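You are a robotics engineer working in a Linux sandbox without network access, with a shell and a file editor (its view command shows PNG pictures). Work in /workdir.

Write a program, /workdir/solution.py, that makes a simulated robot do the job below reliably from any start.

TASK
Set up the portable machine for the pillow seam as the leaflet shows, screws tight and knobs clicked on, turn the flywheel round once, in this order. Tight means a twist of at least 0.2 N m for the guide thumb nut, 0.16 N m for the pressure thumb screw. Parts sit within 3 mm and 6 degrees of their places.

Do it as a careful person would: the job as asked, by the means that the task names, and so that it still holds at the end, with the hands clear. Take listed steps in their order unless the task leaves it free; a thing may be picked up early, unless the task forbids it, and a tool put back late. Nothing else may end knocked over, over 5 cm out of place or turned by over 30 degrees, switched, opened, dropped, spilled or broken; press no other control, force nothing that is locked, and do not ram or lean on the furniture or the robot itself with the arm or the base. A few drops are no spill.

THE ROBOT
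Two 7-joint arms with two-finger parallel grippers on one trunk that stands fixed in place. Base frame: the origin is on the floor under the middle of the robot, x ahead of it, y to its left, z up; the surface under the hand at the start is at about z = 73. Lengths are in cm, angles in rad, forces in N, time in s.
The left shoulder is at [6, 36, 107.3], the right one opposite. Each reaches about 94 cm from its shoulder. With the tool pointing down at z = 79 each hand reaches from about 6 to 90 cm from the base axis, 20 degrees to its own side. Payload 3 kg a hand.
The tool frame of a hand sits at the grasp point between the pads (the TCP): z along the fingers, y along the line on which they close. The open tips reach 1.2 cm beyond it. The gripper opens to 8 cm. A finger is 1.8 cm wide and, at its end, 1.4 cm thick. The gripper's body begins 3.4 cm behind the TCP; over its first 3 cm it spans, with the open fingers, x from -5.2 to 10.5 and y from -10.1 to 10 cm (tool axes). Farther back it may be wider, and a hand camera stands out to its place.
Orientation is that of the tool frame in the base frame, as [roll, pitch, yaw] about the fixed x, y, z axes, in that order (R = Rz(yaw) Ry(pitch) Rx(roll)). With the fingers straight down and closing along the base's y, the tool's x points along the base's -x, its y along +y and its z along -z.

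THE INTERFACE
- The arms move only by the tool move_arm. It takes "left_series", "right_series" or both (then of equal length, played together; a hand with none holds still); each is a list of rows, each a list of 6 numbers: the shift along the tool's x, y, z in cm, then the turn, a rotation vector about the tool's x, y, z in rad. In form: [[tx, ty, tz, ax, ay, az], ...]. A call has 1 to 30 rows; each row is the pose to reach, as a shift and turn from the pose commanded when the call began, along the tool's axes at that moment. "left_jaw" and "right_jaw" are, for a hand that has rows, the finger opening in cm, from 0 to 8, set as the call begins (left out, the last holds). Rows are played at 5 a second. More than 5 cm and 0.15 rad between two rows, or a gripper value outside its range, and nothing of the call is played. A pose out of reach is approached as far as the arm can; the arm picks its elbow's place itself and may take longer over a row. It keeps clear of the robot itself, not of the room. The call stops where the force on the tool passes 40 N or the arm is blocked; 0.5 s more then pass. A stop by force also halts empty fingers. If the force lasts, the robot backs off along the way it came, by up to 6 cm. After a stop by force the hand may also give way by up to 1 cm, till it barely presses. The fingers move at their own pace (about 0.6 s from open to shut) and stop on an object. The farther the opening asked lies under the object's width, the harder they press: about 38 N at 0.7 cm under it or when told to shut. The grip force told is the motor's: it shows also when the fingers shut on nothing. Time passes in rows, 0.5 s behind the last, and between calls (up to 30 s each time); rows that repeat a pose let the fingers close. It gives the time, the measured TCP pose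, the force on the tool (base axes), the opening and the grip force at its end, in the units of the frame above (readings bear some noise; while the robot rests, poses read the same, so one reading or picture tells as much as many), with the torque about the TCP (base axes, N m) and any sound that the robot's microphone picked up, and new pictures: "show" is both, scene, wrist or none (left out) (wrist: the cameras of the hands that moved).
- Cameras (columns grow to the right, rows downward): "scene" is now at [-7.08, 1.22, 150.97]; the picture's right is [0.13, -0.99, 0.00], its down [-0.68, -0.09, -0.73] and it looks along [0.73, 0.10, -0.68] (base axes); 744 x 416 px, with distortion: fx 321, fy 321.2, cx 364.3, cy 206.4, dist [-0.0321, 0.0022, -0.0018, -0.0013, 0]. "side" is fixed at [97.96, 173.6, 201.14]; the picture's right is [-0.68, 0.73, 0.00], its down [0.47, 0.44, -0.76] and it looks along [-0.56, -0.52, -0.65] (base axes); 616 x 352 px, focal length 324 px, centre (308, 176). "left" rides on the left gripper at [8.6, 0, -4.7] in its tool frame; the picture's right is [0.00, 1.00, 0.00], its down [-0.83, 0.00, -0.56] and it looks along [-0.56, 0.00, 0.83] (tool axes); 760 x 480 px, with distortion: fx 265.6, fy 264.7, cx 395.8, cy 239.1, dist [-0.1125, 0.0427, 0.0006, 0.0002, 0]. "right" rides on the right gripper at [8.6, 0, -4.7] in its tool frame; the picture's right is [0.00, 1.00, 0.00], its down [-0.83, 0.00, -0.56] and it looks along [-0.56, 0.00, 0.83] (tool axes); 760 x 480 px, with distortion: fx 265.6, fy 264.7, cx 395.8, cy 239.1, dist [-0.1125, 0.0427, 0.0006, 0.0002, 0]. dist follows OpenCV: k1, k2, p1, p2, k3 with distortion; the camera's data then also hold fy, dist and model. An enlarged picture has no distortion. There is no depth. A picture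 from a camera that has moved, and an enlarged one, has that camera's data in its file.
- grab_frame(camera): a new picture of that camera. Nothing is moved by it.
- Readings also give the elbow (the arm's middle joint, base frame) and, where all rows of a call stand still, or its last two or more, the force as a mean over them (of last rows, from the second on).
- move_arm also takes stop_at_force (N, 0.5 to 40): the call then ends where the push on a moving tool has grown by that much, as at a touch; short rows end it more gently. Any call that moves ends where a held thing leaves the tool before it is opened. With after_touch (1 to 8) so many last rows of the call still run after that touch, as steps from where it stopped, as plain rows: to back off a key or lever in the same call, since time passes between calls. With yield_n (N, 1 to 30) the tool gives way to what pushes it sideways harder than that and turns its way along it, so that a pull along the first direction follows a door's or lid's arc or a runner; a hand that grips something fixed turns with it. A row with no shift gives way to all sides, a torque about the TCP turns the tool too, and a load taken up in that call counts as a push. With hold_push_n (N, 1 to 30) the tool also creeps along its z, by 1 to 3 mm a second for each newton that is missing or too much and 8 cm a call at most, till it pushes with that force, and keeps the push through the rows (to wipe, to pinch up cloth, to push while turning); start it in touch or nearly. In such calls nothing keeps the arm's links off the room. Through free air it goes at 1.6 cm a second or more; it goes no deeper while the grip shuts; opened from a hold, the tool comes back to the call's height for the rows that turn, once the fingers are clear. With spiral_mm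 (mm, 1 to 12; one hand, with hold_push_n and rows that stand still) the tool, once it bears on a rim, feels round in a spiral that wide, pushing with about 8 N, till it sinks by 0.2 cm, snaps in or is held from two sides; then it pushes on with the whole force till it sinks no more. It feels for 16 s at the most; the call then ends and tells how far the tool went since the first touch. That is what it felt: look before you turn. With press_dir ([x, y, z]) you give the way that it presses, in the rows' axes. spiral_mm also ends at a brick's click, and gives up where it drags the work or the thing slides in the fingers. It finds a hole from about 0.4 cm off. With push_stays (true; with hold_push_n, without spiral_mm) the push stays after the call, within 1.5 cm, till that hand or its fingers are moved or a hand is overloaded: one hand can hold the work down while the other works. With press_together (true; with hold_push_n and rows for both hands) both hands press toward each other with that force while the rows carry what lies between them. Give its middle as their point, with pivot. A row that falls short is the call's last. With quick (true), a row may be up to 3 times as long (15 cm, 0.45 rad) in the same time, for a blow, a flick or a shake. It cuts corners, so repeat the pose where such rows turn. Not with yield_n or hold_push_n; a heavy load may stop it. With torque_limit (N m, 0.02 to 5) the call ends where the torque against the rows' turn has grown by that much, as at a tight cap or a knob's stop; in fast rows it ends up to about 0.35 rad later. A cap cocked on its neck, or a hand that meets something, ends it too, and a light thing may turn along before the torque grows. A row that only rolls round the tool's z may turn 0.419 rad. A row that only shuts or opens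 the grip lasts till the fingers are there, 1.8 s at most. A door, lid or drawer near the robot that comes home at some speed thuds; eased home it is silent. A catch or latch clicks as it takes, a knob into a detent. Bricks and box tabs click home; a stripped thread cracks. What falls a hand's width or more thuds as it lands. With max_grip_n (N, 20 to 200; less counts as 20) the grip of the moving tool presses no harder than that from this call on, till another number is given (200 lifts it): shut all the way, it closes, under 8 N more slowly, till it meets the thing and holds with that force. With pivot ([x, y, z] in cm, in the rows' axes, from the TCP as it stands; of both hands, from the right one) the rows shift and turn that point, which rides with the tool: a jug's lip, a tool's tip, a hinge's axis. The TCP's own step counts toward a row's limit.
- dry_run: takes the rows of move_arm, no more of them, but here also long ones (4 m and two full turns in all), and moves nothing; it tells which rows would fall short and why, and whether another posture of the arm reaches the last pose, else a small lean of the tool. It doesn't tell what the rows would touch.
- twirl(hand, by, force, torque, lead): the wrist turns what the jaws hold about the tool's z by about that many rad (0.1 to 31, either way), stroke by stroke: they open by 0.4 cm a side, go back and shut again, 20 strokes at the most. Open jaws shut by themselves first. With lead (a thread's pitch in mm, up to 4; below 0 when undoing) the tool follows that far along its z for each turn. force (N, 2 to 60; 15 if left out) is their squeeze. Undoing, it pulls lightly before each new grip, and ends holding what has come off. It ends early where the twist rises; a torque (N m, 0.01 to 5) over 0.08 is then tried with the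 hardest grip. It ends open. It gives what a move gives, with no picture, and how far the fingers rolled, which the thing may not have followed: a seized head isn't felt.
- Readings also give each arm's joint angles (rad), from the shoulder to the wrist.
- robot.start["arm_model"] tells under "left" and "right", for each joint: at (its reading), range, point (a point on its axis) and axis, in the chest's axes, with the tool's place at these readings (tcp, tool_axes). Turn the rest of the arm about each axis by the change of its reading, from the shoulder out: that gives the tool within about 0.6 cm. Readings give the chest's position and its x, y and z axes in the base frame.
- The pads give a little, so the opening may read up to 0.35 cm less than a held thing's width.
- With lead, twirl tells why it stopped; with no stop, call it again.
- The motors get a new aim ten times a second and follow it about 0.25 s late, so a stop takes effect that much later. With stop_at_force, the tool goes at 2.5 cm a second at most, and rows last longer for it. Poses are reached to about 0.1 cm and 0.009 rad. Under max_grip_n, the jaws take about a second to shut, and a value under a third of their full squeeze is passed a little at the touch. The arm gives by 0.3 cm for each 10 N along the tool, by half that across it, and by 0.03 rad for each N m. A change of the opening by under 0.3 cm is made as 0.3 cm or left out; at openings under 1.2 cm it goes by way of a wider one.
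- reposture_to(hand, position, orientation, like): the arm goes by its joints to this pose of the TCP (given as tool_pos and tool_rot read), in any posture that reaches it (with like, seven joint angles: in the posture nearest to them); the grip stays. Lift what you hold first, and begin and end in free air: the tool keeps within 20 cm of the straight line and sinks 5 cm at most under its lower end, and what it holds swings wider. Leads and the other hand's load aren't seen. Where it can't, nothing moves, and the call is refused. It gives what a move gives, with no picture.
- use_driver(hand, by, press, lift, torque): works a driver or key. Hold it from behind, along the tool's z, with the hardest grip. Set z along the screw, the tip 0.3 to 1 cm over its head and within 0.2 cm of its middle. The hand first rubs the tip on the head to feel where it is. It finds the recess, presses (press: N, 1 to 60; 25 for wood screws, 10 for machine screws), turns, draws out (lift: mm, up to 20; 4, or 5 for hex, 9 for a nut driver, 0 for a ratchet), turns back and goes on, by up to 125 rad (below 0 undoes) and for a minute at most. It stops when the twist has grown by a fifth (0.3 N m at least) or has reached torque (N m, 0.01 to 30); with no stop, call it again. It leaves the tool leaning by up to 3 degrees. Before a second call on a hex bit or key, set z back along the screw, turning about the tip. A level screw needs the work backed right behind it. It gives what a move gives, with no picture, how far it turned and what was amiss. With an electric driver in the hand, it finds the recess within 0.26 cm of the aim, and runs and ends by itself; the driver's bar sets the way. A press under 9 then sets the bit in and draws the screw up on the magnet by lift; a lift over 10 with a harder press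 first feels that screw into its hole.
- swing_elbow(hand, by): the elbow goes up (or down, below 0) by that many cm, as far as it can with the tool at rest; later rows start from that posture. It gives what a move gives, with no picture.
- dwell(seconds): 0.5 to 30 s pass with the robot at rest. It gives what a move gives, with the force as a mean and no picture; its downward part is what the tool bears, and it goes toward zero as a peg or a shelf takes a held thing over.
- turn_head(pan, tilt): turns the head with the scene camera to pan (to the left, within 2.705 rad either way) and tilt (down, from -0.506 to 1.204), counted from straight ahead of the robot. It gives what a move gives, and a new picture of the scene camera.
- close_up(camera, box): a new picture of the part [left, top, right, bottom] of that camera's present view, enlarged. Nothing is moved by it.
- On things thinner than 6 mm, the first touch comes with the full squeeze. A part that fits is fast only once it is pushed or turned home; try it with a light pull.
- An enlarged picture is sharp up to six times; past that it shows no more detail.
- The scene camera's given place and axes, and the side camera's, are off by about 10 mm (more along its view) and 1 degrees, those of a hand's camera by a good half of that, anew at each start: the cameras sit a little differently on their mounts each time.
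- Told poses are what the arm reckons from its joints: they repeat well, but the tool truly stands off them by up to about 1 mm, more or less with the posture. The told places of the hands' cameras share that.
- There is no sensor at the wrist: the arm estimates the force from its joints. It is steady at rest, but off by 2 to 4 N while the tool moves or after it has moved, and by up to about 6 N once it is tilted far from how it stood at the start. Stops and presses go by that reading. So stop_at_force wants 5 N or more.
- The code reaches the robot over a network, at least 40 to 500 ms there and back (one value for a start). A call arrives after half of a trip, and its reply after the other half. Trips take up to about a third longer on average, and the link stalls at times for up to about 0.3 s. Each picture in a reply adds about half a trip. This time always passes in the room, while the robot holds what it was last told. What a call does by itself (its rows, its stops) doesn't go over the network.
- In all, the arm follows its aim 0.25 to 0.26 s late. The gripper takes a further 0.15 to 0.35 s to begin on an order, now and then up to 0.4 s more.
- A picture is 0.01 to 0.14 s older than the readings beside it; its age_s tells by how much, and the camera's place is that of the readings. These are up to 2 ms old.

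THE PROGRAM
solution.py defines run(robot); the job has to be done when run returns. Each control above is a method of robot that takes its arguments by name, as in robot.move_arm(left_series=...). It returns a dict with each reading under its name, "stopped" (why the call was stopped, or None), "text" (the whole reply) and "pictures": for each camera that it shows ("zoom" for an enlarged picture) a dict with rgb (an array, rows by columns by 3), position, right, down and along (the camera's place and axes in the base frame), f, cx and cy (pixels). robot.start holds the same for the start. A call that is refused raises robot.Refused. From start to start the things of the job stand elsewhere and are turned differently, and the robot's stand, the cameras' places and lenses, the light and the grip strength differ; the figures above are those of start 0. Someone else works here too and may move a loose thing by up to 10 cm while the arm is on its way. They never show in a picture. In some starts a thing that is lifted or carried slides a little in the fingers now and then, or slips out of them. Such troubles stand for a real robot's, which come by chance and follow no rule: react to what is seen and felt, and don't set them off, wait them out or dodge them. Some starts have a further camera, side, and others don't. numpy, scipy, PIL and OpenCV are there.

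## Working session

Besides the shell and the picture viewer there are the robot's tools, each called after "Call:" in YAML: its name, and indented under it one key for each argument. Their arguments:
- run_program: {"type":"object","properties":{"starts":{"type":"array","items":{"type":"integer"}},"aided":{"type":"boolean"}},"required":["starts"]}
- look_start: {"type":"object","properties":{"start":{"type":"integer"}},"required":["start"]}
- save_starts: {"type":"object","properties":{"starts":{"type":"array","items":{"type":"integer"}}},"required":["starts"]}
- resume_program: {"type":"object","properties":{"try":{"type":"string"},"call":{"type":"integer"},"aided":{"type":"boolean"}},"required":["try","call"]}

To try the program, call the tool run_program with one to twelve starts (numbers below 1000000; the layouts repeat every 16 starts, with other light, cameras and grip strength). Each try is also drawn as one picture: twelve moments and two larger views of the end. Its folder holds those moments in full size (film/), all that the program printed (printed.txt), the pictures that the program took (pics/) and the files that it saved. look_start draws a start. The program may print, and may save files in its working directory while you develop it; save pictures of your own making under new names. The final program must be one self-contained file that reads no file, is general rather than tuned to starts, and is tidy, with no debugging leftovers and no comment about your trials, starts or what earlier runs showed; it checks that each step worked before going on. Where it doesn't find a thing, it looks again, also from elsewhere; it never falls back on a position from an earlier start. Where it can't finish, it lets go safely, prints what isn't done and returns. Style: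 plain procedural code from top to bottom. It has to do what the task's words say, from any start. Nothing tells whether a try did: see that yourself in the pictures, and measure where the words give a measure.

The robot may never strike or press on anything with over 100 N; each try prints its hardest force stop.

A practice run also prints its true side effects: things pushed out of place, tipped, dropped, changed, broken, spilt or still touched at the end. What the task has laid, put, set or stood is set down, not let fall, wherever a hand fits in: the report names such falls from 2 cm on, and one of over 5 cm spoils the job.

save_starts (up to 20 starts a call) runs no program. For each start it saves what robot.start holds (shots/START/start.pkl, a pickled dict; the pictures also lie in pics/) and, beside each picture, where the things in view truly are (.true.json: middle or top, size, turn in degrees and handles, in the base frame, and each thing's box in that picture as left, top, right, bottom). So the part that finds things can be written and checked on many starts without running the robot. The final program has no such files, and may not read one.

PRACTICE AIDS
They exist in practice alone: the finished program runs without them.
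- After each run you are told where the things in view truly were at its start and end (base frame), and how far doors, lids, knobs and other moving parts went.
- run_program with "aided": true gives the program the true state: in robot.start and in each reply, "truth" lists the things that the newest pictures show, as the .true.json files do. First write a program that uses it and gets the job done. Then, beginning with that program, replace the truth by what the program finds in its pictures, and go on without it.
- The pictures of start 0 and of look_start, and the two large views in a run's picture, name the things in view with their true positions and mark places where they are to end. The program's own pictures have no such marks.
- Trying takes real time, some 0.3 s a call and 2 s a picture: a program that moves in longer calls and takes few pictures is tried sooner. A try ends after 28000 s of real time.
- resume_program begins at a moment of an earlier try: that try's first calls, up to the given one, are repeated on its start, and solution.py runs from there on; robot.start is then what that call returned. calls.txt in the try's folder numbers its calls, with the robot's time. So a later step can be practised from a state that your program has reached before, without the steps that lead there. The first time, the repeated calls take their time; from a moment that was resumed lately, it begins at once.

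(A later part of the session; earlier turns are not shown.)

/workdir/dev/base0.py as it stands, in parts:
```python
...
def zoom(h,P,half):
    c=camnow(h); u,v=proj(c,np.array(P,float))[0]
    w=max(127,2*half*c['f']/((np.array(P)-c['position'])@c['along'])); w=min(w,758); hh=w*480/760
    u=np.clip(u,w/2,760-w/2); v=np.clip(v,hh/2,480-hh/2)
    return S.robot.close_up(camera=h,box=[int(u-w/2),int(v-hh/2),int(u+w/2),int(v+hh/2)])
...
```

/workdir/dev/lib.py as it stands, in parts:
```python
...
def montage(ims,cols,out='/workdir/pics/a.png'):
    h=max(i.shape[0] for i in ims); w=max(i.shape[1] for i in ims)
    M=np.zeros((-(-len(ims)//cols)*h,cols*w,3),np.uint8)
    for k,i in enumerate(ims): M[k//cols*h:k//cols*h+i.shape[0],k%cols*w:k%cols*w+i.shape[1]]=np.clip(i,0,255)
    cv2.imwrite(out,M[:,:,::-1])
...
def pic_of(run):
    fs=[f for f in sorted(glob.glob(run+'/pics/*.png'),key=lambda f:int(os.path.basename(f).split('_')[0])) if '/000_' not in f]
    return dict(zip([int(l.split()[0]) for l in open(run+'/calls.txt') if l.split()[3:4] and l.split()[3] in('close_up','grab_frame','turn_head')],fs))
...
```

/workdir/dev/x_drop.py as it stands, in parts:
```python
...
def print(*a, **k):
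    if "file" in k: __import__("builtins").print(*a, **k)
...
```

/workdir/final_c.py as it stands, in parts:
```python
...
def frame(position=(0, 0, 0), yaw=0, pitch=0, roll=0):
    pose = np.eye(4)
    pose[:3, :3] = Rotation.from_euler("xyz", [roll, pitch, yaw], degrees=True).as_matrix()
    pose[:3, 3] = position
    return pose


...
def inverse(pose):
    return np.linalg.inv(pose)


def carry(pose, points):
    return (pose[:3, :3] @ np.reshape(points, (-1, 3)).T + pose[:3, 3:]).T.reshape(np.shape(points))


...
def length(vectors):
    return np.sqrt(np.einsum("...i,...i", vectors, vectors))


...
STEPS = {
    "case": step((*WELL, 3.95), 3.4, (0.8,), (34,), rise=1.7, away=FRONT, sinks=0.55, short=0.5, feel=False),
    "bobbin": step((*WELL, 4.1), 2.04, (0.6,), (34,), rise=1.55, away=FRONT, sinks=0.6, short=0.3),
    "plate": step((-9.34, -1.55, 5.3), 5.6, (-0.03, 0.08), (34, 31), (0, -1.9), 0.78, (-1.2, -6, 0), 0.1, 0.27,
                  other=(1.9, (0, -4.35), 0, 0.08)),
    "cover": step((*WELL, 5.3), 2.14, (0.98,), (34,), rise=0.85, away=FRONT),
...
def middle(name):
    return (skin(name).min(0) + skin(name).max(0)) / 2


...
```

Call:
run_program:
  starts: [220,221,222,223,224,225,226,227,228,229,230,231]

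```text
start 220: the program ran to its end; ended at 2014 s after 973 calls; force stops 0; side effects: none; picture: runs/054_start220/film.png
truly, at the start (base frame, cm): portable machine middle [64.7, 17.9, 84.2], turned 147.0 degrees; bobbin case middle [51.3, 43.1, 74.4], turned -89.0 degrees; wound bobbin middle [62.5, 49.2, 74.3], turned 32.0 degrees; throat plate middle [60.8, 43.8, 74.7], turned -89.0 degrees; bobbin cover middle [51.0, 54.8, 74.5], turned -89.0 degrees; half-inch edge guide middle [72.1, 44.5, 74.3], turned -89.0 degrees; bed extension middle [68.4, 54.5, 75.6], turned -89.0 degrees; spool felt middle [66.8, -13.5, 74.7], turned -90.0 degrees; top spool middle [57.6, -19.0, 75.9], turned 28.0 degrees; spare bobbin middle [69.2, -22.4, 74.3], turned -7.0 degrees; guide thumb nut middle [56.8, 53.7, 74.4], turned -89.0 degrees; pressure thumb screw middle [74.2, -21.5, 74.5], turned -90.0 degrees; tension knob middle [52.0, -16.6, 74.5], turned 139.0 degrees; width knob middle [79.8, -5.9, 73.8], turned 112.0 degrees; spool holder pin middle [62.9, -19.0, 74.5], turned 3.0 degrees; spool cap middle [47.1, -4.3, 73.6], turned -118.0 degrees
truly, at the end (base frame, cm): portable machine middle [64.9, 19.5, 84.2], turned -103.0 degrees; bobbin case middle [63.9, 29.5, 77.5], turned -86.0 degrees; wound bobbin middle [64.0, 29.5, 77.6], turned -57.0 degrees; throat plate middle [65.5, 29.1, 78.4], turned -102.0 degrees; bobbin cover middle [63.8, 29.4, 79.0], turned -103.0 degrees; half-inch edge guide middle [63.4, 25.2, 78.8], turned -99.0 degrees; bed extension middle [68.4, 34.8, 76.3], turned -104.0 degrees; spool felt middle [65.0, 11.0, 94.8], turned -99.0 degrees; top spool middle [64.9, 11.0, 97.2], turned 32.0 degrees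; spare bobbin middle [63.5, 4.8, 94.4], turned 145.0 degrees; guide thumb nut middle [60.9, 23.9, 79.9], turned -72.0 degrees; pressure thumb screw middle [69.0, 28.8, 94.4], turned -83.0 degrees; tension knob middle [67.7, 23.1, 94.3], turned 141.0 degrees; width knob middle [66.3, 17.3, 94.3], turned 31.0 degrees; spool holder pin middle [64.9, 11.0, 96.9], turned 168.0 degrees; spool cap middle [64.9, 11.0, 100.1], turned -133.0 degrees
The machine is set up and its flywheel turned round once.

start 221: the program ran to its end; ended at 2188 s after 999 calls; force stops 0; side effects: none; picture: runs/054_start221/film.png
truly, at the start (base frame, cm): portable machine middle [53.3, -5.0, 84.2], turned 128.0 degrees; bobbin case middle [41.9, 21.2, 74.4], turned -105.0 degrees; wound bobbin middle [46.8, 16.1, 73.6], turned -7.0 degrees; throat plate middle [51.3, 23.5, 74.7], turned -90.0 degrees; bobbin cover middle [48.6, 30.3, 74.5], turned -100.0 degrees; half-inch edge guide middle [65.3, 24.8, 74.3], turned -46.0 degrees; bed extension middle [59.2, 34.0, 75.6], turned -90.0 degrees; spool felt middle [56.8, -33.5, 74.7], turned -90.0 degrees; top spool middle [50.3, -44.2, 75.9], turned 86.0 degrees; spare bobbin middle [36.1, -40.0, 73.6], turned -92.0 degrees; guide thumb nut middle [42.1, 29.5, 74.4], turned 128.0 degrees; pressure thumb screw middle [71.5, -30.8, 73.8], turned -146.0 degrees; tension knob middle [41.8, -33.5, 74.5], turned -90.0 degrees; width knob middle [64.8, -31.6, 74.5], turned -10.0 degrees; spool holder pin middle [41.7, -41.8, 74.5], turned 104.0 degrees; spool cap middle [51.8, -34.8, 74.3], turned -13.0 degrees
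truly, at the end (base frame, cm): portable machine middle [64.9, 0.8, 84.2], turned -79.0 degrees; bobbin case middle [59.9, 9.5, 77.5], turned 145.0 degrees; wound bobbin middle [59.9, 9.6, 77.6], turned -86.0 degrees; throat plate middle [61.6, 9.8, 78.4], turned -79.0 degrees; bobbin cover middle [60.0, 9.4, 79.0], turned -79.0 degrees; half-inch edge guide middle [61.3, 5.3, 78.8], turned -78.0 degrees; bed extension middle [62.0, 16.2, 76.3], turned 101.0 degrees; spool felt middle [68.3, -7.0, 94.8], turned -109.0 degrees; top spool middle [68.2, -6.9, 97.2], turned 127.0 degrees; spare bobbin middle [69.5, -13.3, 94.4], turned 53.0 degrees; guide thumb nut middle [59.4, 3.1, 79.9], turned 81.0 degrees; pressure thumb screw middle [64.9, 10.9, 94.4], turned -75.0 degrees; tension knob middle [66.0, 5.2, 94.3], turned -96.0 degrees; width knob middle [67.1, -0.7, 94.3], turned -47.0 degrees; spool holder pin middle [68.3, -7.0, 97.0], turned 39.0 degrees; spool cap middle [68.2, -6.9, 100.2], turned 11.0 degrees
plate: stopped in row 6 (right hand): the held thing left the tool
tension knob: stopped in row 16 (right hand): the held thing left the tool
The machine is set up and its flywheel turned round once.

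start 222: the program ran to its end; ended at 2812 s after 1165 calls; force stops 0; side effects: none; picture: runs/054_start222/film.png
truly, at the start (base frame, cm): portable machine middle [59.6, 15.6, 84.2], turned -7.0 degrees; bobbin case middle [46.9, 41.2, 74.4], turned -83.0 degrees; wound bobbin middle [55.9, 48.0, 74.3], turned -178.0 degrees; throat plate middle [56.2, 42.8, 74.7], turned -83.0 degrees; bobbin cover middle [45.1, 46.4, 74.5], turned 85.0 degrees; half-inch edge guide middle [78.0, 36.3, 73.6], turned -149.0 degrees; bed extension middle [62.9, 54.1, 75.6], turned -83.0 degrees; spool felt middle [61.8, -13.5, 74.7], turned -90.0 degrees; top spool middle [45.1, -20.0, 75.9], turned 157.0 degrees; spare bobbin middle [49.6, -19.7, 74.3], turned -62.0 degrees; guide thumb nut middle [51.4, 52.2, 74.4], turned -83.0 degrees; pressure thumb screw middle [69.2, -21.5, 74.5], turned -90.0 degrees; tension knob middle [58.3, -5.2, 73.8], turned 90.0 degrees; width knob middle [75.4, -9.8, 73.8], turned 161.0 degrees; spool holder pin middle [64.2, -18.0, 74.5], turned -2.0 degrees; spool cap middle [43.5, -2.0, 73.6], turned -164.0 degrees
truly, at the end (base frame, cm): portable machine middle [66.2, 19.2, 84.2], turned -89.0 degrees; throat plate middle [64.3, 28.5, 78.4], turned -89.0 degrees; bobbin cover middle [62.6, 28.4, 79.0], turned 90.0 degrees; half-inch edge guide middle [63.3, 24.2, 78.8], turned -86.0 degrees; bed extension middle [65.8, 34.9, 76.3], turned -89.0 degrees; spool felt middle [68.3, 10.9, 94.8], turned 105.0 degrees; top spool middle [68.2, 10.8, 97.2], turned 54.0 degrees; spare bobbin middle [68.4, 4.5, 94.4], turned 14.0 degrees; guide thumb nut middle [61.2, 22.4, 79.9], turned -40.0 degrees; pressure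 thumb screw middle [67.9, 29.1, 94.4], turned -23.0 degrees; tension knob middle [68.0, 23.3, 94.3], turned 46.0 degrees; width knob middle [68.1, 17.3, 94.3], turned -142.0 degrees; spool holder pin middle [68.2, 10.8, 97.0], turned -166.0 degrees; spool cap middle [68.3, 10.7, 100.2], turned -100.0 degrees; flywheel middle [68.4, 0.0, 89.8], turned to 371.0 degrees (shut 0.0, open 360.0); thread parts tray middle [58.0, -17.5, 74.0], turned -90.0 degrees
truly, parts that move: flywheel turns from 0 (shut) to 360 (open) degrees: 371 at the start, 371 to 371 on the way, 371 at the end
bobbin: stopped in row 1 (left hand): the held thing left the tool
guide: stopped in row 15 (left hand): the held thing left the tool
screw: stopped in row 11 (right hand): the held thing left the tool
cap: stopped in row 8 (left hand): the held thing left the tool
The machine is set up and its flywheel turned round once.

start 223: the program ran to its end; ended at 2128 s after 960 calls; force stops 0; side effects: none; picture: runs/054_start223/film.png
truly, at the start (base frame, cm): portable machine middle [63.2, 7.5, 84.2], turned 0.0 degrees; bobbin case middle [51.8, 38.0, 74.4], turned -90.0 degrees; wound bobbin middle [60.5, 30.9, 73.6], turned -72.0 degrees; throat plate middle [61.3, 38.5, 74.7], turned -90.0 degrees; bobbin cover middle [51.8, 49.7, 74.5], turned -90.0 degrees; half-inch edge guide middle [72.6, 39.0, 74.3], turned -90.0 degrees; bed extension middle [69.2, 49.0, 75.6], turned -90.0 degrees; spool felt middle [66.8, -18.5, 74.7], turned -90.0 degrees; top spool middle [60.9, -26.0, 75.9], turned -168.0 degrees; spare bobbin middle [49.3, -27.0, 74.3], turned 169.0 degrees; guide thumb nut middle [57.5, 48.5, 74.4], turned -90.0 degrees; pressure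 thumb screw middle [72.0, -23.4, 74.5], turned 42.0 degrees; tension knob middle [58.6, -8.1, 73.8], turned 74.0 degrees; width knob middle [80.4, -16.2, 73.8], turned -101.0 degrees; spool holder pin middle [74.0, -26.5, 74.5], turned 74.0 degrees; spool cap middle [51.7, -20.1, 74.3], turned 81.0 degrees
truly, at the end (base frame, cm): portable machine middle [72.8, 15.4, 84.2], turned -87.0 degrees; wound bobbin middle [69.0, 24.8, 77.6], turned 20.0 degrees; throat plate middle [70.8, 24.6, 78.4], turned -87.0 degrees; bobbin cover middle [69.1, 24.5, 79.0], turned -87.0 degrees; half-inch edge guide middle [69.8, 20.2, 78.8], turned -86.0 degrees; bed extension middle [72.1, 31.1, 76.3], turned -87.0 degrees; spool felt middle [75.0, 7.2, 94.8], turned -27.0 degrees; top spool middle [75.0, 7.2, 97.2], turned -149.0 degrees; spare bobbin middle [75.4, 0.8, 94.4], turned -114.0 degrees; guide thumb nut middle [67.7, 18.5, 79.9], turned -58.0 degrees; pressure thumb screw middle [74.2, 25.4, 94.4], turned 34.0 degrees; tension knob middle [74.5, 19.6, 94.3], turned 76.0 degrees; width knob middle [74.8, 13.6, 94.3], turned -55.0 degrees; spool holder pin middle [75.1, 7.2, 97.0], turned -41.0 degrees; spool cap middle [75.1, 7.2, 100.2], turned 99.0 degrees; flywheel middle [75.6, -3.7, 89.8], turned to 371.4 degrees (shut 0.0, open 360.0)
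truly, parts that move: flywheel turns from 0 (shut) to 360 (open) degrees: 371.4 at the start, 371.4 to 371.4 on the way, 371.4 at the end
The machine is set up and its flywheel turned round once.

start 224: the program ran to its end; ended at 2265 s after 1050 calls; force stops 0; side effects: none; picture: runs/054_start224/film.png
truly, at the start (base frame, cm): portable machine middle [62.8, 28.0, 84.2], turned 1.0 degrees; bobbin case middle [51.8, 43.0, 74.4], turned -90.0 degrees; wound bobbin middle [56.5, 50.5, 74.3], turned 9.0 degrees; throat plate middle [61.3, 43.5, 74.7], turned -90.0 degrees; bobbin cover middle [51.8, 54.7, 74.5], turned -90.0 degrees; half-inch edge guide middle [72.6, 44.0, 74.3], turned -90.0 degrees; bed extension middle [69.2, 54.0, 75.6], turned -90.0 degrees; spool felt middle [66.8, -13.5, 74.7], turned -90.0 degrees; top spool middle [53.0, -24.1, 75.9], turned 144.0 degrees; spare bobbin middle [55.4, -19.2, 74.3], turned -5.0 degrees; guide thumb nut middle [46.4, 42.5, 74.0], turned 92.0 degrees; pressure thumb screw middle [83.4, -21.5, 73.8], turned 113.0 degrees; tension knob middle [65.7, -2.1, 73.8], turned 170.0 degrees; width knob middle [75.5, -16.6, 74.5], turned -127.0 degrees; spool holder pin middle [63.4, -22.5, 74.5], turned -148.0 degrees; spool cap middle [52.3, -14.9, 74.3], turned 59.0 degrees
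truly, at the end (base frame, cm): portable machine middle [71.6, 21.0, 84.2], turned -88.0 degrees; throat plate middle [69.8, 30.3, 78.4], turned -88.0 degrees; bobbin cover middle [68.1, 30.2, 79.0], turned -88.0 degrees; half-inch edge guide middle [68.8, 26.0, 78.8], turned -89.0 degrees; bed extension middle [71.2, 36.7, 76.3], turned -88.0 degrees; spool felt middle [73.7, 12.9, 94.8], turned 106.0 degrees; top spool middle [73.6, 12.8, 97.2], turned -168.0 degrees; spare bobbin middle [73.9, 6.4, 94.4], turned -124.0 degrees; guide thumb nut middle [66.6, 24.2, 79.9], turned -94.0 degrees; pressure thumb screw middle [73.2, 31.0, 94.4], turned -160.0 degrees; tension knob middle [73.4, 25.2, 94.3], turned 94.0 degrees; width knob middle [73.5, 19.2, 94.3], turned -54.0 degrees; spool holder pin middle [73.7, 12.8, 97.0], turned -132.0 degrees; spool cap middle [73.7, 12.8, 100.2], turned 121.0 degrees; flywheel middle [74.0, 1.9, 89.8], turned to 371.5 degrees (shut 0.0, open 360.0)
truly, parts that move: flywheel turns from 0 (shut) to 360 (open) degrees: 371.5 at the start, 371.5 to 371.5 on the way, 371.5 at the end
pin: the pin is not where it was
The machine is set up and its flywheel turned round once.

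start 225: the program ran to its end; ended at 1999 s after 984 calls; force stops 2, the hardest at 40 N; side effects: none; picture: runs/054_start225/film.png
truly, at the start (base frame, cm): portable machine middle [70.9, -2.7, 84.2], turned 179.0 degrees; bobbin case middle [56.8, 23.0, 74.4], turned -90.0 degrees; wound bobbin middle [74.7, 27.8, 74.3], turned 35.0 degrees; throat plate middle [66.3, 23.5, 74.7], turned -90.0 degrees; bobbin cover middle [56.8, 34.7, 74.5], turned -90.0 degrees; half-inch edge guide middle [87.8, 19.9, 73.6], turned -162.0 degrees; bed extension middle [74.2, 34.0, 75.6], turned -90.0 degrees; spool felt middle [71.8, -33.5, 74.7], turned -90.0 degrees; top spool middle [74.4, -39.8, 75.9], turned 3.0 degrees; spare bobbin middle [75.4, -47.4, 73.6], turned 73.0 degrees; guide thumb nut middle [63.6, 33.2, 74.4], turned 37.0 degrees; pressure thumb screw middle [87.5, -36.3, 73.8], turned -93.0 degrees; tension knob middle [69.4, -23.5, 73.8], turned -76.0 degrees; width knob middle [85.6, -24.8, 73.8], turned -168.0 degrees; spool holder pin middle [68.5, -43.7, 74.7], turned -135.0 degrees; spool cap middle [57.3, -36.0, 74.3], turned -82.0 degrees
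truly, at the end (base frame, cm): portable machine middle [61.7, -4.3, 84.2], turned -99.0 degrees; bobbin case middle [59.9, 5.5, 77.5], turned -146.0 degrees; throat plate middle [61.6, 5.2, 78.4], turned -99.0 degrees; bobbin cover middle [59.9, 5.4, 79.0], turned -99.0 degrees; half-inch edge guide middle [59.9, 1.0, 78.8], turned -99.0 degrees; bed extension middle [64.2, 11.2, 76.3], turned -99.0 degrees; spool felt middle [62.3, -12.7, 94.8], turned 37.0 degrees; top spool middle [62.3, -12.8, 97.2], turned 25.0 degrees; spare bobbin middle [61.4, -19.1, 94.4], turned -71.0 degrees; guide thumb nut middle [57.4, -0.3, 79.9], turned -14.0 degrees; pressure thumb screw middle [65.1, 5.2, 94.4], turned 41.0 degrees; tension knob middle [64.2, -0.5, 94.3], turned 99.0 degrees; width knob middle [63.3, -6.4, 94.3], turned -57.0 degrees; spool holder pin middle [62.3, -12.8, 96.9], turned 138.0 degrees; spool cap middle [62.3, -12.8, 100.1], turned -84.0 degrees; flywheel middle [60.7, -23.5, 89.8], turned to 371.4 degrees (shut 0.0, open 360.0)
truly, parts that move: flywheel turns from 0 (shut) to 360 (open) degrees: 371.4 at the start, 371.4 to 371.4 on the way, 371.4 at the end
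cover: the cover is not where it was
tension knob: stopped in row 2 (left hand): the force on the tool passed its limit at 40 N (the readings are from after the stop)
The machine is set up and its flywheel turned round once.

start 226: the program ran to its end; ended at 2158 s after 965 calls; force stops 0; side effects: none; picture: runs/054_start226/film.png
truly, at the start (base frame, cm): portable machine middle [67.0, -1.2, 84.2], turned 96.0 degrees; bobbin case middle [46.8, 28.0, 74.4], turned -90.0 degrees; wound bobbin middle [44.4, 32.2, 74.3], turned -10.0 degrees; throat plate middle [56.3, 28.5, 74.7], turned -90.0 degrees; bobbin cover middle [46.8, 39.7, 74.5], turned -90.0 degrees; half-inch edge guide middle [67.6, 29.0, 74.3], turned -90.0 degrees; bed extension middle [64.2, 39.0, 75.6], turned -90.0 degrees; spool felt middle [61.8, -28.5, 74.7], turned -90.0 degrees; top spool middle [51.7, -36.2, 75.9], turned -171.0 degrees; spare bobbin middle [45.9, -39.5, 74.3], turned 141.0 degrees; guide thumb nut middle [59.8, 34.1, 74.4], turned 82.0 degrees; pressure thumb screw middle [71.1, -30.2, 74.5], turned 145.0 degrees; tension knob middle [50.4, -31.6, 74.5], turned 86.0 degrees; width knob middle [75.7, -36.6, 73.8], turned 102.0 degrees; spool holder pin middle [56.3, -37.6, 74.5], turned 176.0 degrees; spool cap middle [42.7, -18.0, 73.6], turned -31.0 degrees
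truly, at the end (base frame, cm): portable machine middle [65.1, 1.3, 84.2], turned -88.0 degrees; bobbin case middle [61.4, 10.7, 77.5], turned -147.0 degrees; wound bobbin middle [61.4, 10.7, 77.6], turned -8.0 degrees; throat plate middle [63.1, 10.6, 78.4], turned -88.0 degrees; bobbin cover middle [61.5, 10.4, 79.0], turned -88.0 degrees; half-inch edge guide middle [62.2, 6.2, 78.8], turned -87.0 degrees; bed extension middle [64.4, 17.0, 76.3], turned -88.0 degrees; spool felt middle [67.2, -6.9, 94.8], turned 48.0 degrees; top spool middle [67.2, -6.9, 97.2], turned -147.0 degrees; spare bobbin middle [67.5, -13.3, 94.4], turned 10.0 degrees; guide thumb nut middle [60.0, 4.4, 79.9], turned -28.0 degrees; pressure thumb screw middle [66.6, 11.2, 94.4], turned 169.0 degrees; tension knob middle [66.8, 5.4, 94.3], turned -166.0 degrees; width knob middle [67.0, -0.5, 94.3], turned 135.0 degrees; spool holder pin middle [67.3, -6.9, 97.0], turned 107.0 degrees; spool cap middle [67.3, -6.9, 100.2], turned -28.0 degrees
cover: stopped in row 1 (left hand): the held thing left the tool
spare bobbin: the fingers missed the spare bobbin
The machine is set up and its flywheel turned round once.

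start 227: the program ran to its end; ended at 2196 s after 932 calls; force stops 0; side effects: none; picture: runs/054_start227/film.png
truly, at the start (base frame, cm): portable machine middle [64.1, 16.4, 84.2], turned 116.0 degrees; bobbin case middle [46.3, 40.8, 74.4], turned 94.0 degrees; wound bobbin middle [44.4, 50.0, 74.3], turned 50.0 degrees; throat plate middle [56.3, 43.5, 74.7], turned -90.0 degrees; bobbin cover middle [46.8, 54.7, 74.5], turned -90.0 degrees; half-inch edge guide middle [67.6, 44.0, 74.3], turned -90.0 degrees; bed extension middle [63.7, 52.7, 75.6], turned 93.0 degrees; spool felt middle [61.8, -13.5, 74.7], turned -90.0 degrees; top spool middle [57.4, -20.8, 75.9], turned -124.0 degrees; spare bobbin middle [62.2, -17.9, 74.3], turned 179.0 degrees; guide thumb nut middle [52.5, 53.5, 74.4], turned -90.0 degrees; pressure thumb screw middle [76.8, -14.7, 73.8], turned -150.0 degrees; tension knob middle [48.6, -15.8, 74.5], turned -132.0 degrees; width knob middle [67.2, -18.8, 74.5], turned 78.0 degrees; spool holder pin middle [61.8, -21.5, 77.1], turned -90.0 degrees; spool cap middle [54.5, -14.9, 74.3], turned -102.0 degrees
truly, at the end (base frame, cm): portable machine middle [69.4, 16.2, 84.2], turned -88.0 degrees; bobbin case middle [65.8, 25.6, 77.5], turned 35.0 degrees; wound bobbin middle [65.8, 25.6, 77.6], turned 155.0 degrees; throat plate middle [67.5, 25.5, 78.4], turned -87.0 degrees; bobbin cover middle [65.8, 25.4, 79.0], turned -88.0 degrees; half-inch edge guide middle [66.5, 21.2, 78.8], turned -84.0 degrees; bed extension middle [68.8, 31.9, 76.3], turned 92.0 degrees; spool felt middle [71.7, 7.9, 94.8], turned -175.0 degrees; top spool middle [71.7, 7.9, 97.2], turned -111.0 degrees; spare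 bobbin middle [71.9, 1.6, 94.4], turned -118.0 degrees; guide thumb nut middle [64.4, 19.3, 79.9], turned -40.0 degrees; pressure thumb screw middle [70.9, 26.2, 94.4], turned -44.0 degrees; tension knob middle [71.2, 20.4, 94.3], turned -69.0 degrees; width knob middle [71.4, 14.4, 94.3], turned -41.0 degrees; spool holder pin middle [71.7, 8.0, 96.9], turned -73.0 degrees; spool cap middle [71.7, 8.0, 100.1], turned -101.0 degrees
The machine is set up and its flywheel turned round once.

start 228: the program ran to its end; ended at 2482 s after 1115 calls; force stops 0; side effects: none; picture: runs/054_start228/film.png
truly, at the start (base frame, cm): portable machine middle [65.2, 13.9, 84.2], turned 44.0 degrees; bobbin case middle [51.8, 38.0, 74.4], turned -90.0 degrees; wound bobbin middle [52.8, 43.2, 74.3], turned 88.0 degrees; throat plate middle [61.3, 38.5, 74.7], turned -90.0 degrees; bobbin cover middle [51.8, 49.7, 74.5], turned -90.0 degrees; half-inch edge guide middle [72.6, 39.0, 74.3], turned -90.0 degrees; bed extension middle [69.2, 49.0, 75.6], turned -90.0 degrees; spool felt middle [66.8, -18.5, 74.7], turned -90.0 degrees; top spool middle [59.6, -24.2, 75.9], turned 138.0 degrees; spare bobbin middle [49.1, -27.1, 74.3], turned -165.0 degrees; guide thumb nut middle [57.2, 46.9, 74.4], turned 113.0 degrees; pressure thumb screw middle [80.9, -8.6, 73.8], turned -27.0 degrees; tension knob middle [53.2, -21.8, 74.5], turned -146.0 degrees; width knob middle [81.4, -26.3, 73.8], turned -113.0 degrees; spool holder pin middle [66.6, -22.9, 74.5], turned 117.0 degrees; spool cap middle [59.1, -16.4, 74.3], turned 105.0 degrees
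truly, at the end (base frame, cm): portable machine middle [66.8, 15.4, 84.2], turned -96.0 degrees; throat plate middle [66.3, 25.0, 78.4], turned -96.0 degrees; bobbin cover middle [64.5, 25.1, 79.0], turned -97.0 degrees; half-inch edge guide middle [64.6, 20.9, 78.8], turned -93.0 degrees; bed extension middle [68.5, 31.1, 76.3], turned -96.0 degrees; spool felt middle [67.7, 6.9, 94.8], turned 68.0 degrees; top spool middle [67.7, 6.9, 97.2], turned 162.0 degrees; spare bobbin middle [67.0, 0.7, 94.4], turned -66.0 degrees; guide thumb nut middle [62.3, 19.3, 79.9], turned 33.0 degrees; pressure thumb screw middle [69.7, 25.1, 94.4], turned 12.0 degrees; tension knob middle [69.1, 19.3, 94.3], turned -138.0 degrees; width knob middle [68.4, 13.4, 94.3], turned -128.0 degrees; spool holder pin middle [67.7, 7.0, 96.9], turned 174.0 degrees; spool cap middle [67.7, 7.0, 100.1], turned 54.0 degrees; flywheel middle [66.5, -3.8, 89.8], turned to 370.7 degrees (shut 0.0, open 360.0); thread parts tray middle [63.0, -22.5, 74.0], turned -90.0 degrees
truly, parts that move: flywheel turns from 0 (shut) to 360 (open) degrees: 370.7 at the start, 370.7 to 370.7 on the way, 370.7 at the end
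width knob: the width knob has turned in the fingers
width knob: the width knob is not where it was
The machine is set up and its flywheel turned round once.

start 229: the program ran to its end; ended at 2091 s after 924 calls; force stops 1, the hardest at 45 N; side effects: none; picture: runs/054_start229/film.png
truly, at the start (base frame, cm): portable machine middle [73.2, 8.2, 84.2], turned -88.0 degrees; bobbin case middle [55.4, 35.7, 74.4], turned -136.0 degrees; wound bobbin middle [65.1, 38.6, 74.3], turned 174.0 degrees; throat plate middle [66.3, 33.5, 74.7], turned -90.0 degrees; bobbin cover middle [54.8, 44.8, 74.5], turned -173.0 degrees; half-inch edge guide middle [78.2, 34.5, 74.3], turned -150.0 degrees; bed extension middle [74.2, 44.0, 75.6], turned -90.0 degrees; spool felt middle [71.8, -23.5, 74.7], turned -90.0 degrees; top spool middle [61.1, -32.9, 75.9], turned 126.0 degrees; spare bobbin middle [55.0, -34.2, 74.3], turned -104.0 degrees; guide thumb nut middle [62.5, 43.5, 74.4], turned -90.0 degrees; pressure thumb screw middle [85.0, -19.8, 73.8], turned 141.0 degrees; tension knob middle [70.4, -14.4, 73.8], turned 140.0 degrees; width knob middle [85.1, -33.1, 73.8], turned -107.0 degrees; spool holder pin middle [75.6, -30.4, 74.5], turned -65.0 degrees; spool cap middle [57.6, -11.9, 73.6], turned 128.0 degrees
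truly, at the end (base frame, cm): portable machine middle [75.2, 8.1, 84.2], turned -86.0 degrees; bobbin case middle [71.2, 17.3, 77.5], turned -117.0 degrees; throat plate middle [73.0, 17.3, 78.4], turned -86.0 degrees; bobbin cover middle [71.2, 17.1, 79.0], turned -86.0 degrees; half-inch edge guide middle [72.1, 12.9, 78.8], turned -87.0 degrees; bed extension middle [74.1, 23.8, 76.3], turned -87.0 degrees; spool felt middle [77.7, -0.1, 94.8], turned 95.0 degrees; top spool middle [77.6, -0.1, 97.2], turned 161.0 degrees; spare bobbin middle [78.0, -6.4, 94.4], turned -147.0 degrees; guide thumb nut middle [70.1, 11.1, 79.9], turned -57.0 degrees; pressure thumb screw middle [76.4, 18.1, 94.4], turned 99.0 degrees; tension knob middle [76.8, 12.3, 94.3], turned 126.0 degrees; width knob middle [77.2, 6.3, 94.3], turned -74.0 degrees; spool holder pin middle [77.6, -0.1, 97.0], turned -130.0 degrees; spool cap middle [77.6, -0.1, 100.2], turned 133.0 degrees; flywheel middle [78.3, -10.9, 89.8], turned to 372.0 degrees (shut 0.0, open 360.0)
truly, parts that move: flywheel turns from 0 (shut) to 360 (open) degrees: 372 at the start, 372 to 372 on the way, 372 at the end
The machine is set up and its flywheel turned round once.

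start 230: the program ran to its end; ended at 2097 s after 1057 calls; force stops 1, the hardest at 40 N; side effects: none; picture: runs/054_start230/film.png
truly, at the start (base frame, cm): portable machine middle [69.2, 0.6, 84.2], turned 53.0 degrees; bobbin case middle [56.8, 28.0, 74.4], turned -90.0 degrees; wound bobbin middle [56.8, 34.0, 74.3], turned -90.0 degrees; throat plate middle [66.3, 28.5, 74.7], turned -90.0 degrees; bobbin cover middle [56.8, 39.7, 74.5], turned -90.0 degrees; half-inch edge guide middle [77.9, 28.2, 74.3], turned 132.0 degrees; bed extension middle [74.2, 39.0, 75.6], turned -90.0 degrees; spool felt middle [71.8, -28.5, 74.7], turned -90.0 degrees; top spool middle [65.4, -34.9, 75.9], turned 163.0 degrees; spare bobbin middle [52.4, -42.2, 73.6], turned 116.0 degrees; guide thumb nut middle [62.5, 36.9, 74.4], turned 22.0 degrees; pressure thumb screw middle [76.8, -33.5, 74.5], turned -18.0 degrees; tension knob middle [56.8, -28.5, 74.5], turned -90.0 degrees; width knob middle [86.1, -26.5, 73.8], turned -16.0 degrees; spool holder pin middle [57.6, -40.0, 74.6], turned -109.0 degrees; spool cap middle [66.3, -28.3, 74.3], turned -21.0 degrees
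truly, at the end (base frame, cm): portable machine middle [62.6, 4.9, 84.2], turned -96.0 degrees; throat plate middle [62.0, 14.3, 78.4], turned -96.0 degrees; bobbin cover middle [60.4, 14.4, 79.0], turned -96.0 degrees; half-inch edge guide middle [60.5, 10.2, 78.8], turned -95.0 degrees; bed extension middle [64.2, 20.5, 76.3], turned -97.0 degrees; spool felt middle [63.7, -3.6, 94.8], turned -60.0 degrees; top spool middle [63.7, -3.5, 97.2], turned -174.0 degrees; spare bobbin middle [62.9, -10.0, 94.4], turned 170.0 degrees; guide thumb nut middle [58.1, 8.7, 79.9], turned 46.0 degrees; pressure thumb screw middle [65.5, 14.5, 94.4], turned -63.0 degrees; tension knob middle [64.9, 8.7, 94.3], turned -6.0 degrees; width knob middle [64.3, 2.8, 94.3], turned 7.0 degrees; spool holder pin middle [63.6, -3.6, 97.0], turned 157.0 degrees; spool cap middle [63.7, -3.5, 100.2], turned -49.0 degrees; flywheel middle [62.4, -14.4, 89.8], turned to 371.8 degrees (shut 0.0, open 360.0)
truly, parts that move: flywheel turns from 0 (shut) to 360 (open) degrees: 371.8 at the start, 371.8 to 371.8 on the way, 371.8 at the end
guide: stopped in row 4 (left hand): the held thing left the tool
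pin: stopped in row 2 (right hand): the force on the tool changed by as much as was asked
pin: stopped in row 2 (right hand): the force on the tool passed its limit at 40 N (the readings are from after the stop)
pin: stopped in row 2 (right hand): the force on the tool changed by as much as was asked
The machine is set up and its flywheel turned round once.

start 231: the program ran to its end; ended at 2376 s after 984 calls; force stops 0; side effects: none; picture: runs/054_start231/film.png
truly, at the start (base frame, cm): portable machine middle [59.5, 9.0, 84.2], turned -167.0 degrees; bobbin case middle [46.8, 38.0, 74.4], turned -90.0 degrees; wound bobbin middle [46.8, 44.0, 74.3], turned -90.0 degrees; throat plate middle [56.3, 38.5, 74.7], turned -90.0 degrees; bobbin cover middle [46.8, 49.7, 74.5], turned -90.0 degrees; half-inch edge guide middle [67.6, 39.0, 74.3], turned -90.0 degrees; bed extension middle [64.2, 49.0, 75.6], turned -90.0 degrees; spool felt middle [61.8, -18.5, 74.7], turned -90.0 degrees; top spool middle [59.2, -26.6, 75.9], turned 89.0 degrees; spare bobbin middle [58.5, -33.0, 73.6], turned -94.0 degrees; guide thumb nut middle [53.2, 45.3, 74.4], turned -54.0 degrees; pressure thumb screw middle [76.2, -26.8, 73.8], turned -140.0 degrees; tension knob middle [58.0, -8.0, 73.8], turned 0.0 degrees; width knob middle [71.1, -20.5, 74.5], turned 149.0 degrees; spool holder pin middle [63.8, -26.3, 74.5], turned 144.0 degrees; spool cap middle [47.8, -19.7, 74.3], turned -61.0 degrees
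truly, at the end (base frame, cm): portable machine middle [70.1, 12.9, 84.2], turned -86.0 degrees; bobbin case middle [66.3, 22.1, 77.5], turned -132.0 degrees; throat plate middle [68.0, 22.1, 78.4], turned -86.0 degrees; bobbin cover middle [66.3, 21.9, 79.0], turned -87.0 degrees; half-inch edge guide middle [67.2, 17.7, 78.8], turned -87.0 degrees; bed extension middle [69.1, 28.5, 76.3], turned -87.0 degrees; spool felt middle [72.6, 4.8, 94.8], turned 78.0 degrees; top spool middle [72.6, 4.7, 97.2], turned 106.0 degrees; spare bobbin middle [73.0, -1.6, 94.4], turned -60.0 degrees; guide thumb nut middle [65.0, 15.9, 79.9], turned -63.0 degrees; pressure thumb screw middle [71.4, 22.9, 94.4], turned -75.0 degrees; tension knob middle [71.8, 17.1, 94.3], turned 94.0 degrees; width knob middle [72.2, 11.1, 94.3], turned 122.0 degrees; spool holder pin middle [72.5, 4.7, 96.9], turned -160.0 degrees; spool cap middle [72.5, 4.7, 100.1], turned -163.0 degrees; flywheel middle [73.2, -6.2, 89.8], turned to 370.6 degrees (shut 0.0, open 360.0)
truly, parts that move: flywheel turns from 0 (shut) to 360 (open) degrees: 370.6 at the start, 370.6 to 370.6 on the way, 370.6 at the end
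width knob: stopped in row 25 (right hand): the held thing left the tool
The machine is set up and its flywheel turned round once.
```

```bash
cd /workdir; ls runs/054_start225; for s in 225 229 230; do echo == $s; grep -n -i "limit at 4\|passed its" runs/054_start$s/calls.txt | cut -c1-260; done; head -5 runs/054_start225/calls.txt | cut -c1-300; cat dev/pics.py; ls dev
```

```text
calls.txt
film
film.png
pics
printed.txt
solution.py
== 225
== 229
== 230
1 1.8 s reposture_to
2 3.0 s reposture_to
3 4.1 s dwell
4 4.2 s grab_frame
5 4.4 s close_up
# usage: pics.py run cols scale rot call...
import sys
exec(open('/workdir/dev/lib.py').read())
M=pic_of('/workdir/runs/'+sys.argv[1]); s=float(sys.argv[3]); ims=[]
for c in map(int,sys.argv[5:]):
    im=cv2.imread(M[c])[:,:,::-1]
    if sys.argv[4]=='1': im=im[::-1,::-1]
    im=cv2.resize(np.ascontiguousarray(im),None,fx=s,fy=s,interpolation=cv2.INTER_AREA); cv2.putText(im,str(c),(2,12),0,.45,(255,255,0)); ims.append(im)
montage(ims,int(sys.argv[2]))
base0.py
brief.py
build.py
cal.pkl
cal5.pkl
calib.py
calls.sh
debug.py
drops.py
filt.py
hover.py
large.pkl
lib.py
m5.npy
mach.pkl
mont.py
mot0.py
nut.py
ortho.py
pics.py
poses0.pkl
poses1.pkl
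poses10.pkl
poses13.pkl
poses3.pkl
poses6.pkl
poses9.pkl
rebuild.py
show.sh
slips.py
stat.py
sub.py
t1.py
t2.py
t3.py
t9.py
t_cal.py
t_cal2.py
t_cal3.py
t_cal4.py
t_col.py
t_dims.py
t_drop.py
t_find.py
t_fit.py
t_flip.py
t_hand.py
t_head.py
t_large.py
t_late.py
t_leaf.py
t_mach.py
t_meet.py
t_over.py
t_parts.py
t_plan.py
t_route.py
t_top.py
tools.py
unused.py
x_drop.py
x_flip.py
x_screw.py
x_wheel.py
```

```bash
cd /workdir && grep -v "move_arm$\|close_up$\|reposture_to$\|grab_frame$\|dwell$" runs/054_start225/calls.txt | cut -c1-200 | head -40; cat dev/calls.sh; cat dev/x_wheel.py | head -30; grep -n "def pic_of" -A12 dev/lib.py
```

```text
753 1446.4 s twirl
754 1507.5 s twirl
755 1557.5 s twirl
#!/bin/bash
# usage: calls.sh run from to [regex]
awk -v a=$2 -v b=$3 '{n=substr($1,2)+0} n>=a && n<=b' /workdir/runs/$1/log.txt | grep -E "${4:-.}" | sed -E 's/stopped in row [0-9]+ \((left|right) hand\): //; s/; the commanded pose is now the measured one//; s/  +/ /g; s/\[ /[/g; s/ \]/]/g' | cut -c1-${W:-150}

def run(robot):
    restore(robot); h = "right"
    def show(t):
        m = TRUTH["machine"]; c = carry(frame((*m["centre"][:2], m["centre"][2] - 11.2), m["yaw"]), WHEEL)
        print(t, m["centre"], m["yaw"], tool(h)[:3, 3], carry(inverse(tool(h)), c), (to_twist(inverse(first) @ tool(h)) * DEG)[3:].round(), now.readings["right_ft_force"], opening(h), (now.readings["stopped"] or "")[20:70])
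    first = tool(h); call("dwell", seconds=0.5); show("start")
    for k in range(4):
        set_jaw(h, 0, 25); show("shut")
        move(h, tool(h) @ frame(yaw=-93), turn_rad=0.1, torque_limit=0.9, yield_n=4); show("turned")
        set_jaw(h, 8); show("open")
        go(h, shifted(first, tool(h)[:3, 3] - first[:3, 3])); v = look_at(h, around(tool(h), 4)); print(wheel_mark(v))
148:def pic_of(run):
149-    fs=[f for f in sorted(glob.glob(run+'/pics/*.png'),key=lambda f:int(os.path.basename(f).split('_')[0])) if '/000_' not in f]
150-    return dict(zip([int(l.split()[0]) for l in open(run+'/calls.txt') if l.split()[3:4] and l.split()[3] in('close_up','grab_frame','turn_head')],fs))
151-def seat_views(run,step):
152-    """(views while lining up, hand, state) of the first go at a step"""
153-    L=open(run+'/log.txt').read().split('===== ')
154-    part=[p for p in L if p.startswith(step+'\n')]
155-    if not part: return None
156-    state(run+'/state_%s.pkl'%step.replace(' ','')); M=pic_of(run); V=[]; hand=None
157-    for l in part[0].splitlines():
158-        m=re.match(r'\[(\d+) \d+s\] (.*)',l)
159-        if not m: continue
160-        c,t=int(m[1]),m[2]
```

```bash
cd /workdir && cat > /tmp/w.py <<'EOF'
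exec(open('dev/lib.py').read())
ims=[]
for s in (220,221,226,227):
    fs=sorted(glob.glob(f'runs/054_start{s}/pics/*zoom.png'),key=lambda f:int(os.path.basename(f).split('_')[0]))[-5:]
    for f in fs:
        im=cv2.imread(f)[::-1,::-1,::-1]; im=cv2.resize(np.ascontiguousarray(im),(300,190),interpolation=cv2.INTER_AREA); cv2.putText(im,str(s),(2,12),0,.45,(255,255,0)); ims.append(im)
montage(ims,5)
EOF
python3 /tmp/w.py
```

```text
(no output)
```

View /workdir/pics/a.png

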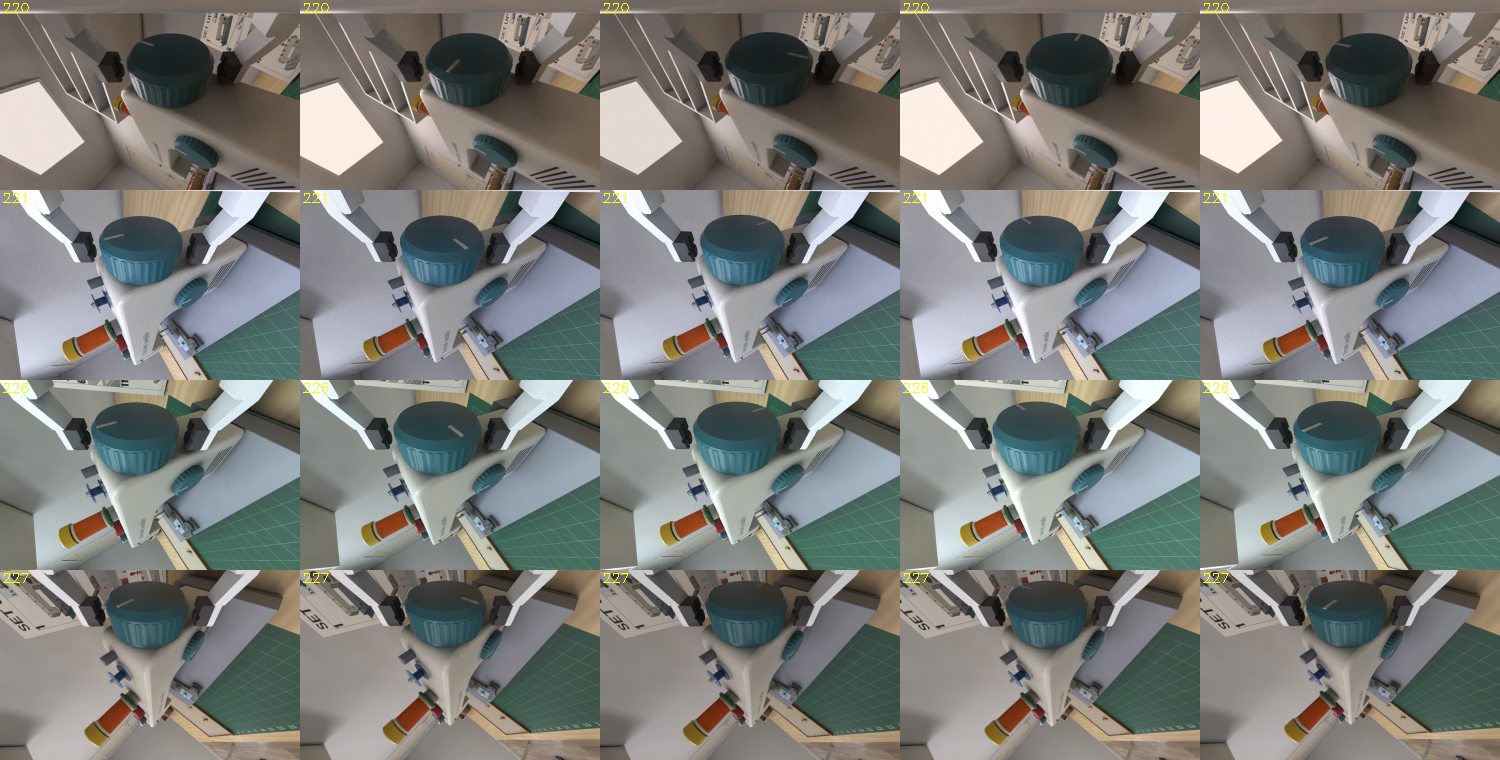

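```bash
cd /workdir && cat > /tmp/c.py <<'EOF'
exec(open('dev/lib.py').read())
D={220:((64.9,19.5,-103),(63.4,25.2),(65.5,29.1),(68.4,34.8),(63.8,29.4),(63.5,4.8)),
221:((64.9,0.8,-79),(61.3,5.3),(61.6,9.8),(62.0,16.2),(60.0,9.4),(69.5,-13.3)),
222:((66.2,19.2,-89),(63.3,24.2),(64.3,28.5),(65.8,34.9),(62.6,28.4),(68.4,4.5)),
223:((72.8,15.4,-87),(69.8,20.2),(70.8,24.6),(72.1,31.1),(69.1,24.5),(75.4,0.8)),
224:((71.6,21.0,-88),(68.8,26.0),(69.8,30.3),(71.2,36.7),(68.1,30.2),(73.9,6.4)),
225:((61.7,-4.3,-99),(59.9,1.0),(61.6,5.2),(64.2,11.2),(59.9,5.4),(61.4,-19.1)),
226:((65.1,1.3,-88),(62.2,6.2),(63.1,10.6),(64.4,17.0),(61.5,10.4),(67.5,-13.3)),
227:((69.4,16.2,-88),(66.5,21.2),(67.5,25.5),(68.8,31.9),(65.8,25.4),(71.9,1.6)),
228:((66.8,15.4,-96),(64.6,20.9),(66.3,25.0),(68.5,31.1),(64.5,25.1),(67.0,0.7)),
229:((75.2,8.1,-86),(72.1,12.9),(73.0,17.3),(74.1,23.8),(71.2,17.1),(78.0,-6.4)),
230:((62.6,4.9,-96),(60.5,10.2),(62.0,14.3),(64.2,20.5),(60.4,14.4),(62.9,-10.0)),
231:((70.1,12.9,-86),(67.2,17.7),(68.0,22.1),(69.1,28.5),(66.3,21.9),(73.0,-1.6))}
for s,(m,*ps) in D.items():
    M=frame((m[0],m[1],0),m[2])
    print(s,*['%s %.1f mm'%(n,10*length((carry(inverse(M),(*p,0))-middle(n)-STEPS[n].seat)[:2])) for n,p in zip(('guide','plate','extension','cover','spare bobbin'),ps)],sep=' | ')
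M=pic_of('runs/054_start225'); print([c for c in M if 640<c<760])
EOF
python3 /tmp/c.py; sed -n 680,752p runs/054_start225/calls.txt | awk '{printf "%s:%s:%s ", $1,$2,substr($4,1,4)}'
```

```text
220 | guide 3.8 mm | plate 1.5 mm | extension 1.0 mm | cover 0.6 mm | spare bobbin 0.8 mm
221 | guide 2.6 mm | plate 1.3 mm | extension 1.2 mm | cover 0.9 mm | spare bobbin 0.8 mm
222 | guide 2.6 mm | plate 1.9 mm | extension 1.6 mm | cover 2.0 mm | spare bobbin 0.6 mm
223 | guide 1.5 mm | plate 0.6 mm | extension 1.7 mm | cover 0.8 mm | spare bobbin 0.7 mm
224 | guide 2.5 mm | plate 0.8 mm | extension 1.8 mm | cover 0.9 mm | spare bobbin 1.1 mm
225 | guide 1.1 mm | plate 0.4 mm | extension 1.1 mm | cover 0.6 mm | spare bobbin 1.2 mm
226 | guide 1.7 mm | plate 1.3 mm | extension 1.9 mm | cover 1.3 mm | spare bobbin 0.3 mm
227 | guide 2.6 mm | plate 0.3 mm | extension 1.2 mm | cover 0.3 mm | spare bobbin 0.9 mm
228 | guide 4.1 mm | plate 1.6 mm | extension 2.0 mm | cover 0.7 mm | spare bobbin 1.9 mm
229 | guide 1.9 mm | plate 0.1 mm | extension 1.4 mm | cover 1.4 mm | spare bobbin 1.2 mm
230 | guide 2.0 mm | plate 0.6 mm | extension 0.9 mm | cover 1.5 mm | spare bobbin 1.0 mm
231 | guide 1.6 mm | plate 1.0 mm | extension 1.0 mm | cover 1.4 mm | spare bobbin 0.4 mm
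[642, 644, 653, 654, 655, 656, 657, 661, 662, 663, 664, 665, 668, 670, 672, 676, 680, 682, 684, 686, 696, 698, 703, 705, 707, 714, 717, 725, 727, 729, 736, 740, 742, 744, 746, 758]
680:1256.3:clos 681:1259.8:move 682:1259.9:clos 683:1261.8:move 684:1261.8:clos 685:1264.7:move 686:1264.8:clos 687:1266.8:move 688:1268.0:move 689:1269.2:move 690:1270.4:move 691:1272.7:move 692:1275.3:move 693:1276.6:move 694:1279.0:move 695:1280.4:move 696:1280.5:clos 697:1282.6:move 698:1282.7:clos 699:1285.0:move 700:1291.8:repo 701:1294.9:repo 702:1297.2:move 703:1297.3:clos 704:1301.3:move 705:1301.4:clos 706:1304.3:move 707:1304.4:clos 708:1306.2:move 709:1307.4:move 710:1308.6:move 711:1310.6:move 712:1312.6:move 713:1314.4:move 714:1314.5:clos 715:1319.2:move 716:1320.4:move 717:1320.5:clos 718:1322.7:move 719:1324.7:move 720:1327.1:move 721:1329.4:move 722:1332.6:move 723:1335.4:repo 724:1337.6:move 725:1337.7:clos 726:1341.6:move 727:1341.7:clos 728:1344.5:move 729:1344.6:clos 730:1346.3:move 731:1347.5:move 732:1348.8:move 733:1350.7:move 734:1352.7:move 735:1354.5:move 736:1354.6:clos 737:1361.3:move 738:1362.5:move 739:1365.5:move 740:1365.6:clos 741:1369.1:move 742:1369.2:clos 743:1370.8:move 744:1370.9:clos 745:1373.6:move 746:1373.7:clos 747:1375.6:move 748:1376.8:move 749:1378.0:move 750:1379.2:move 751:1381.3:move 752:1383.9:move 
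```

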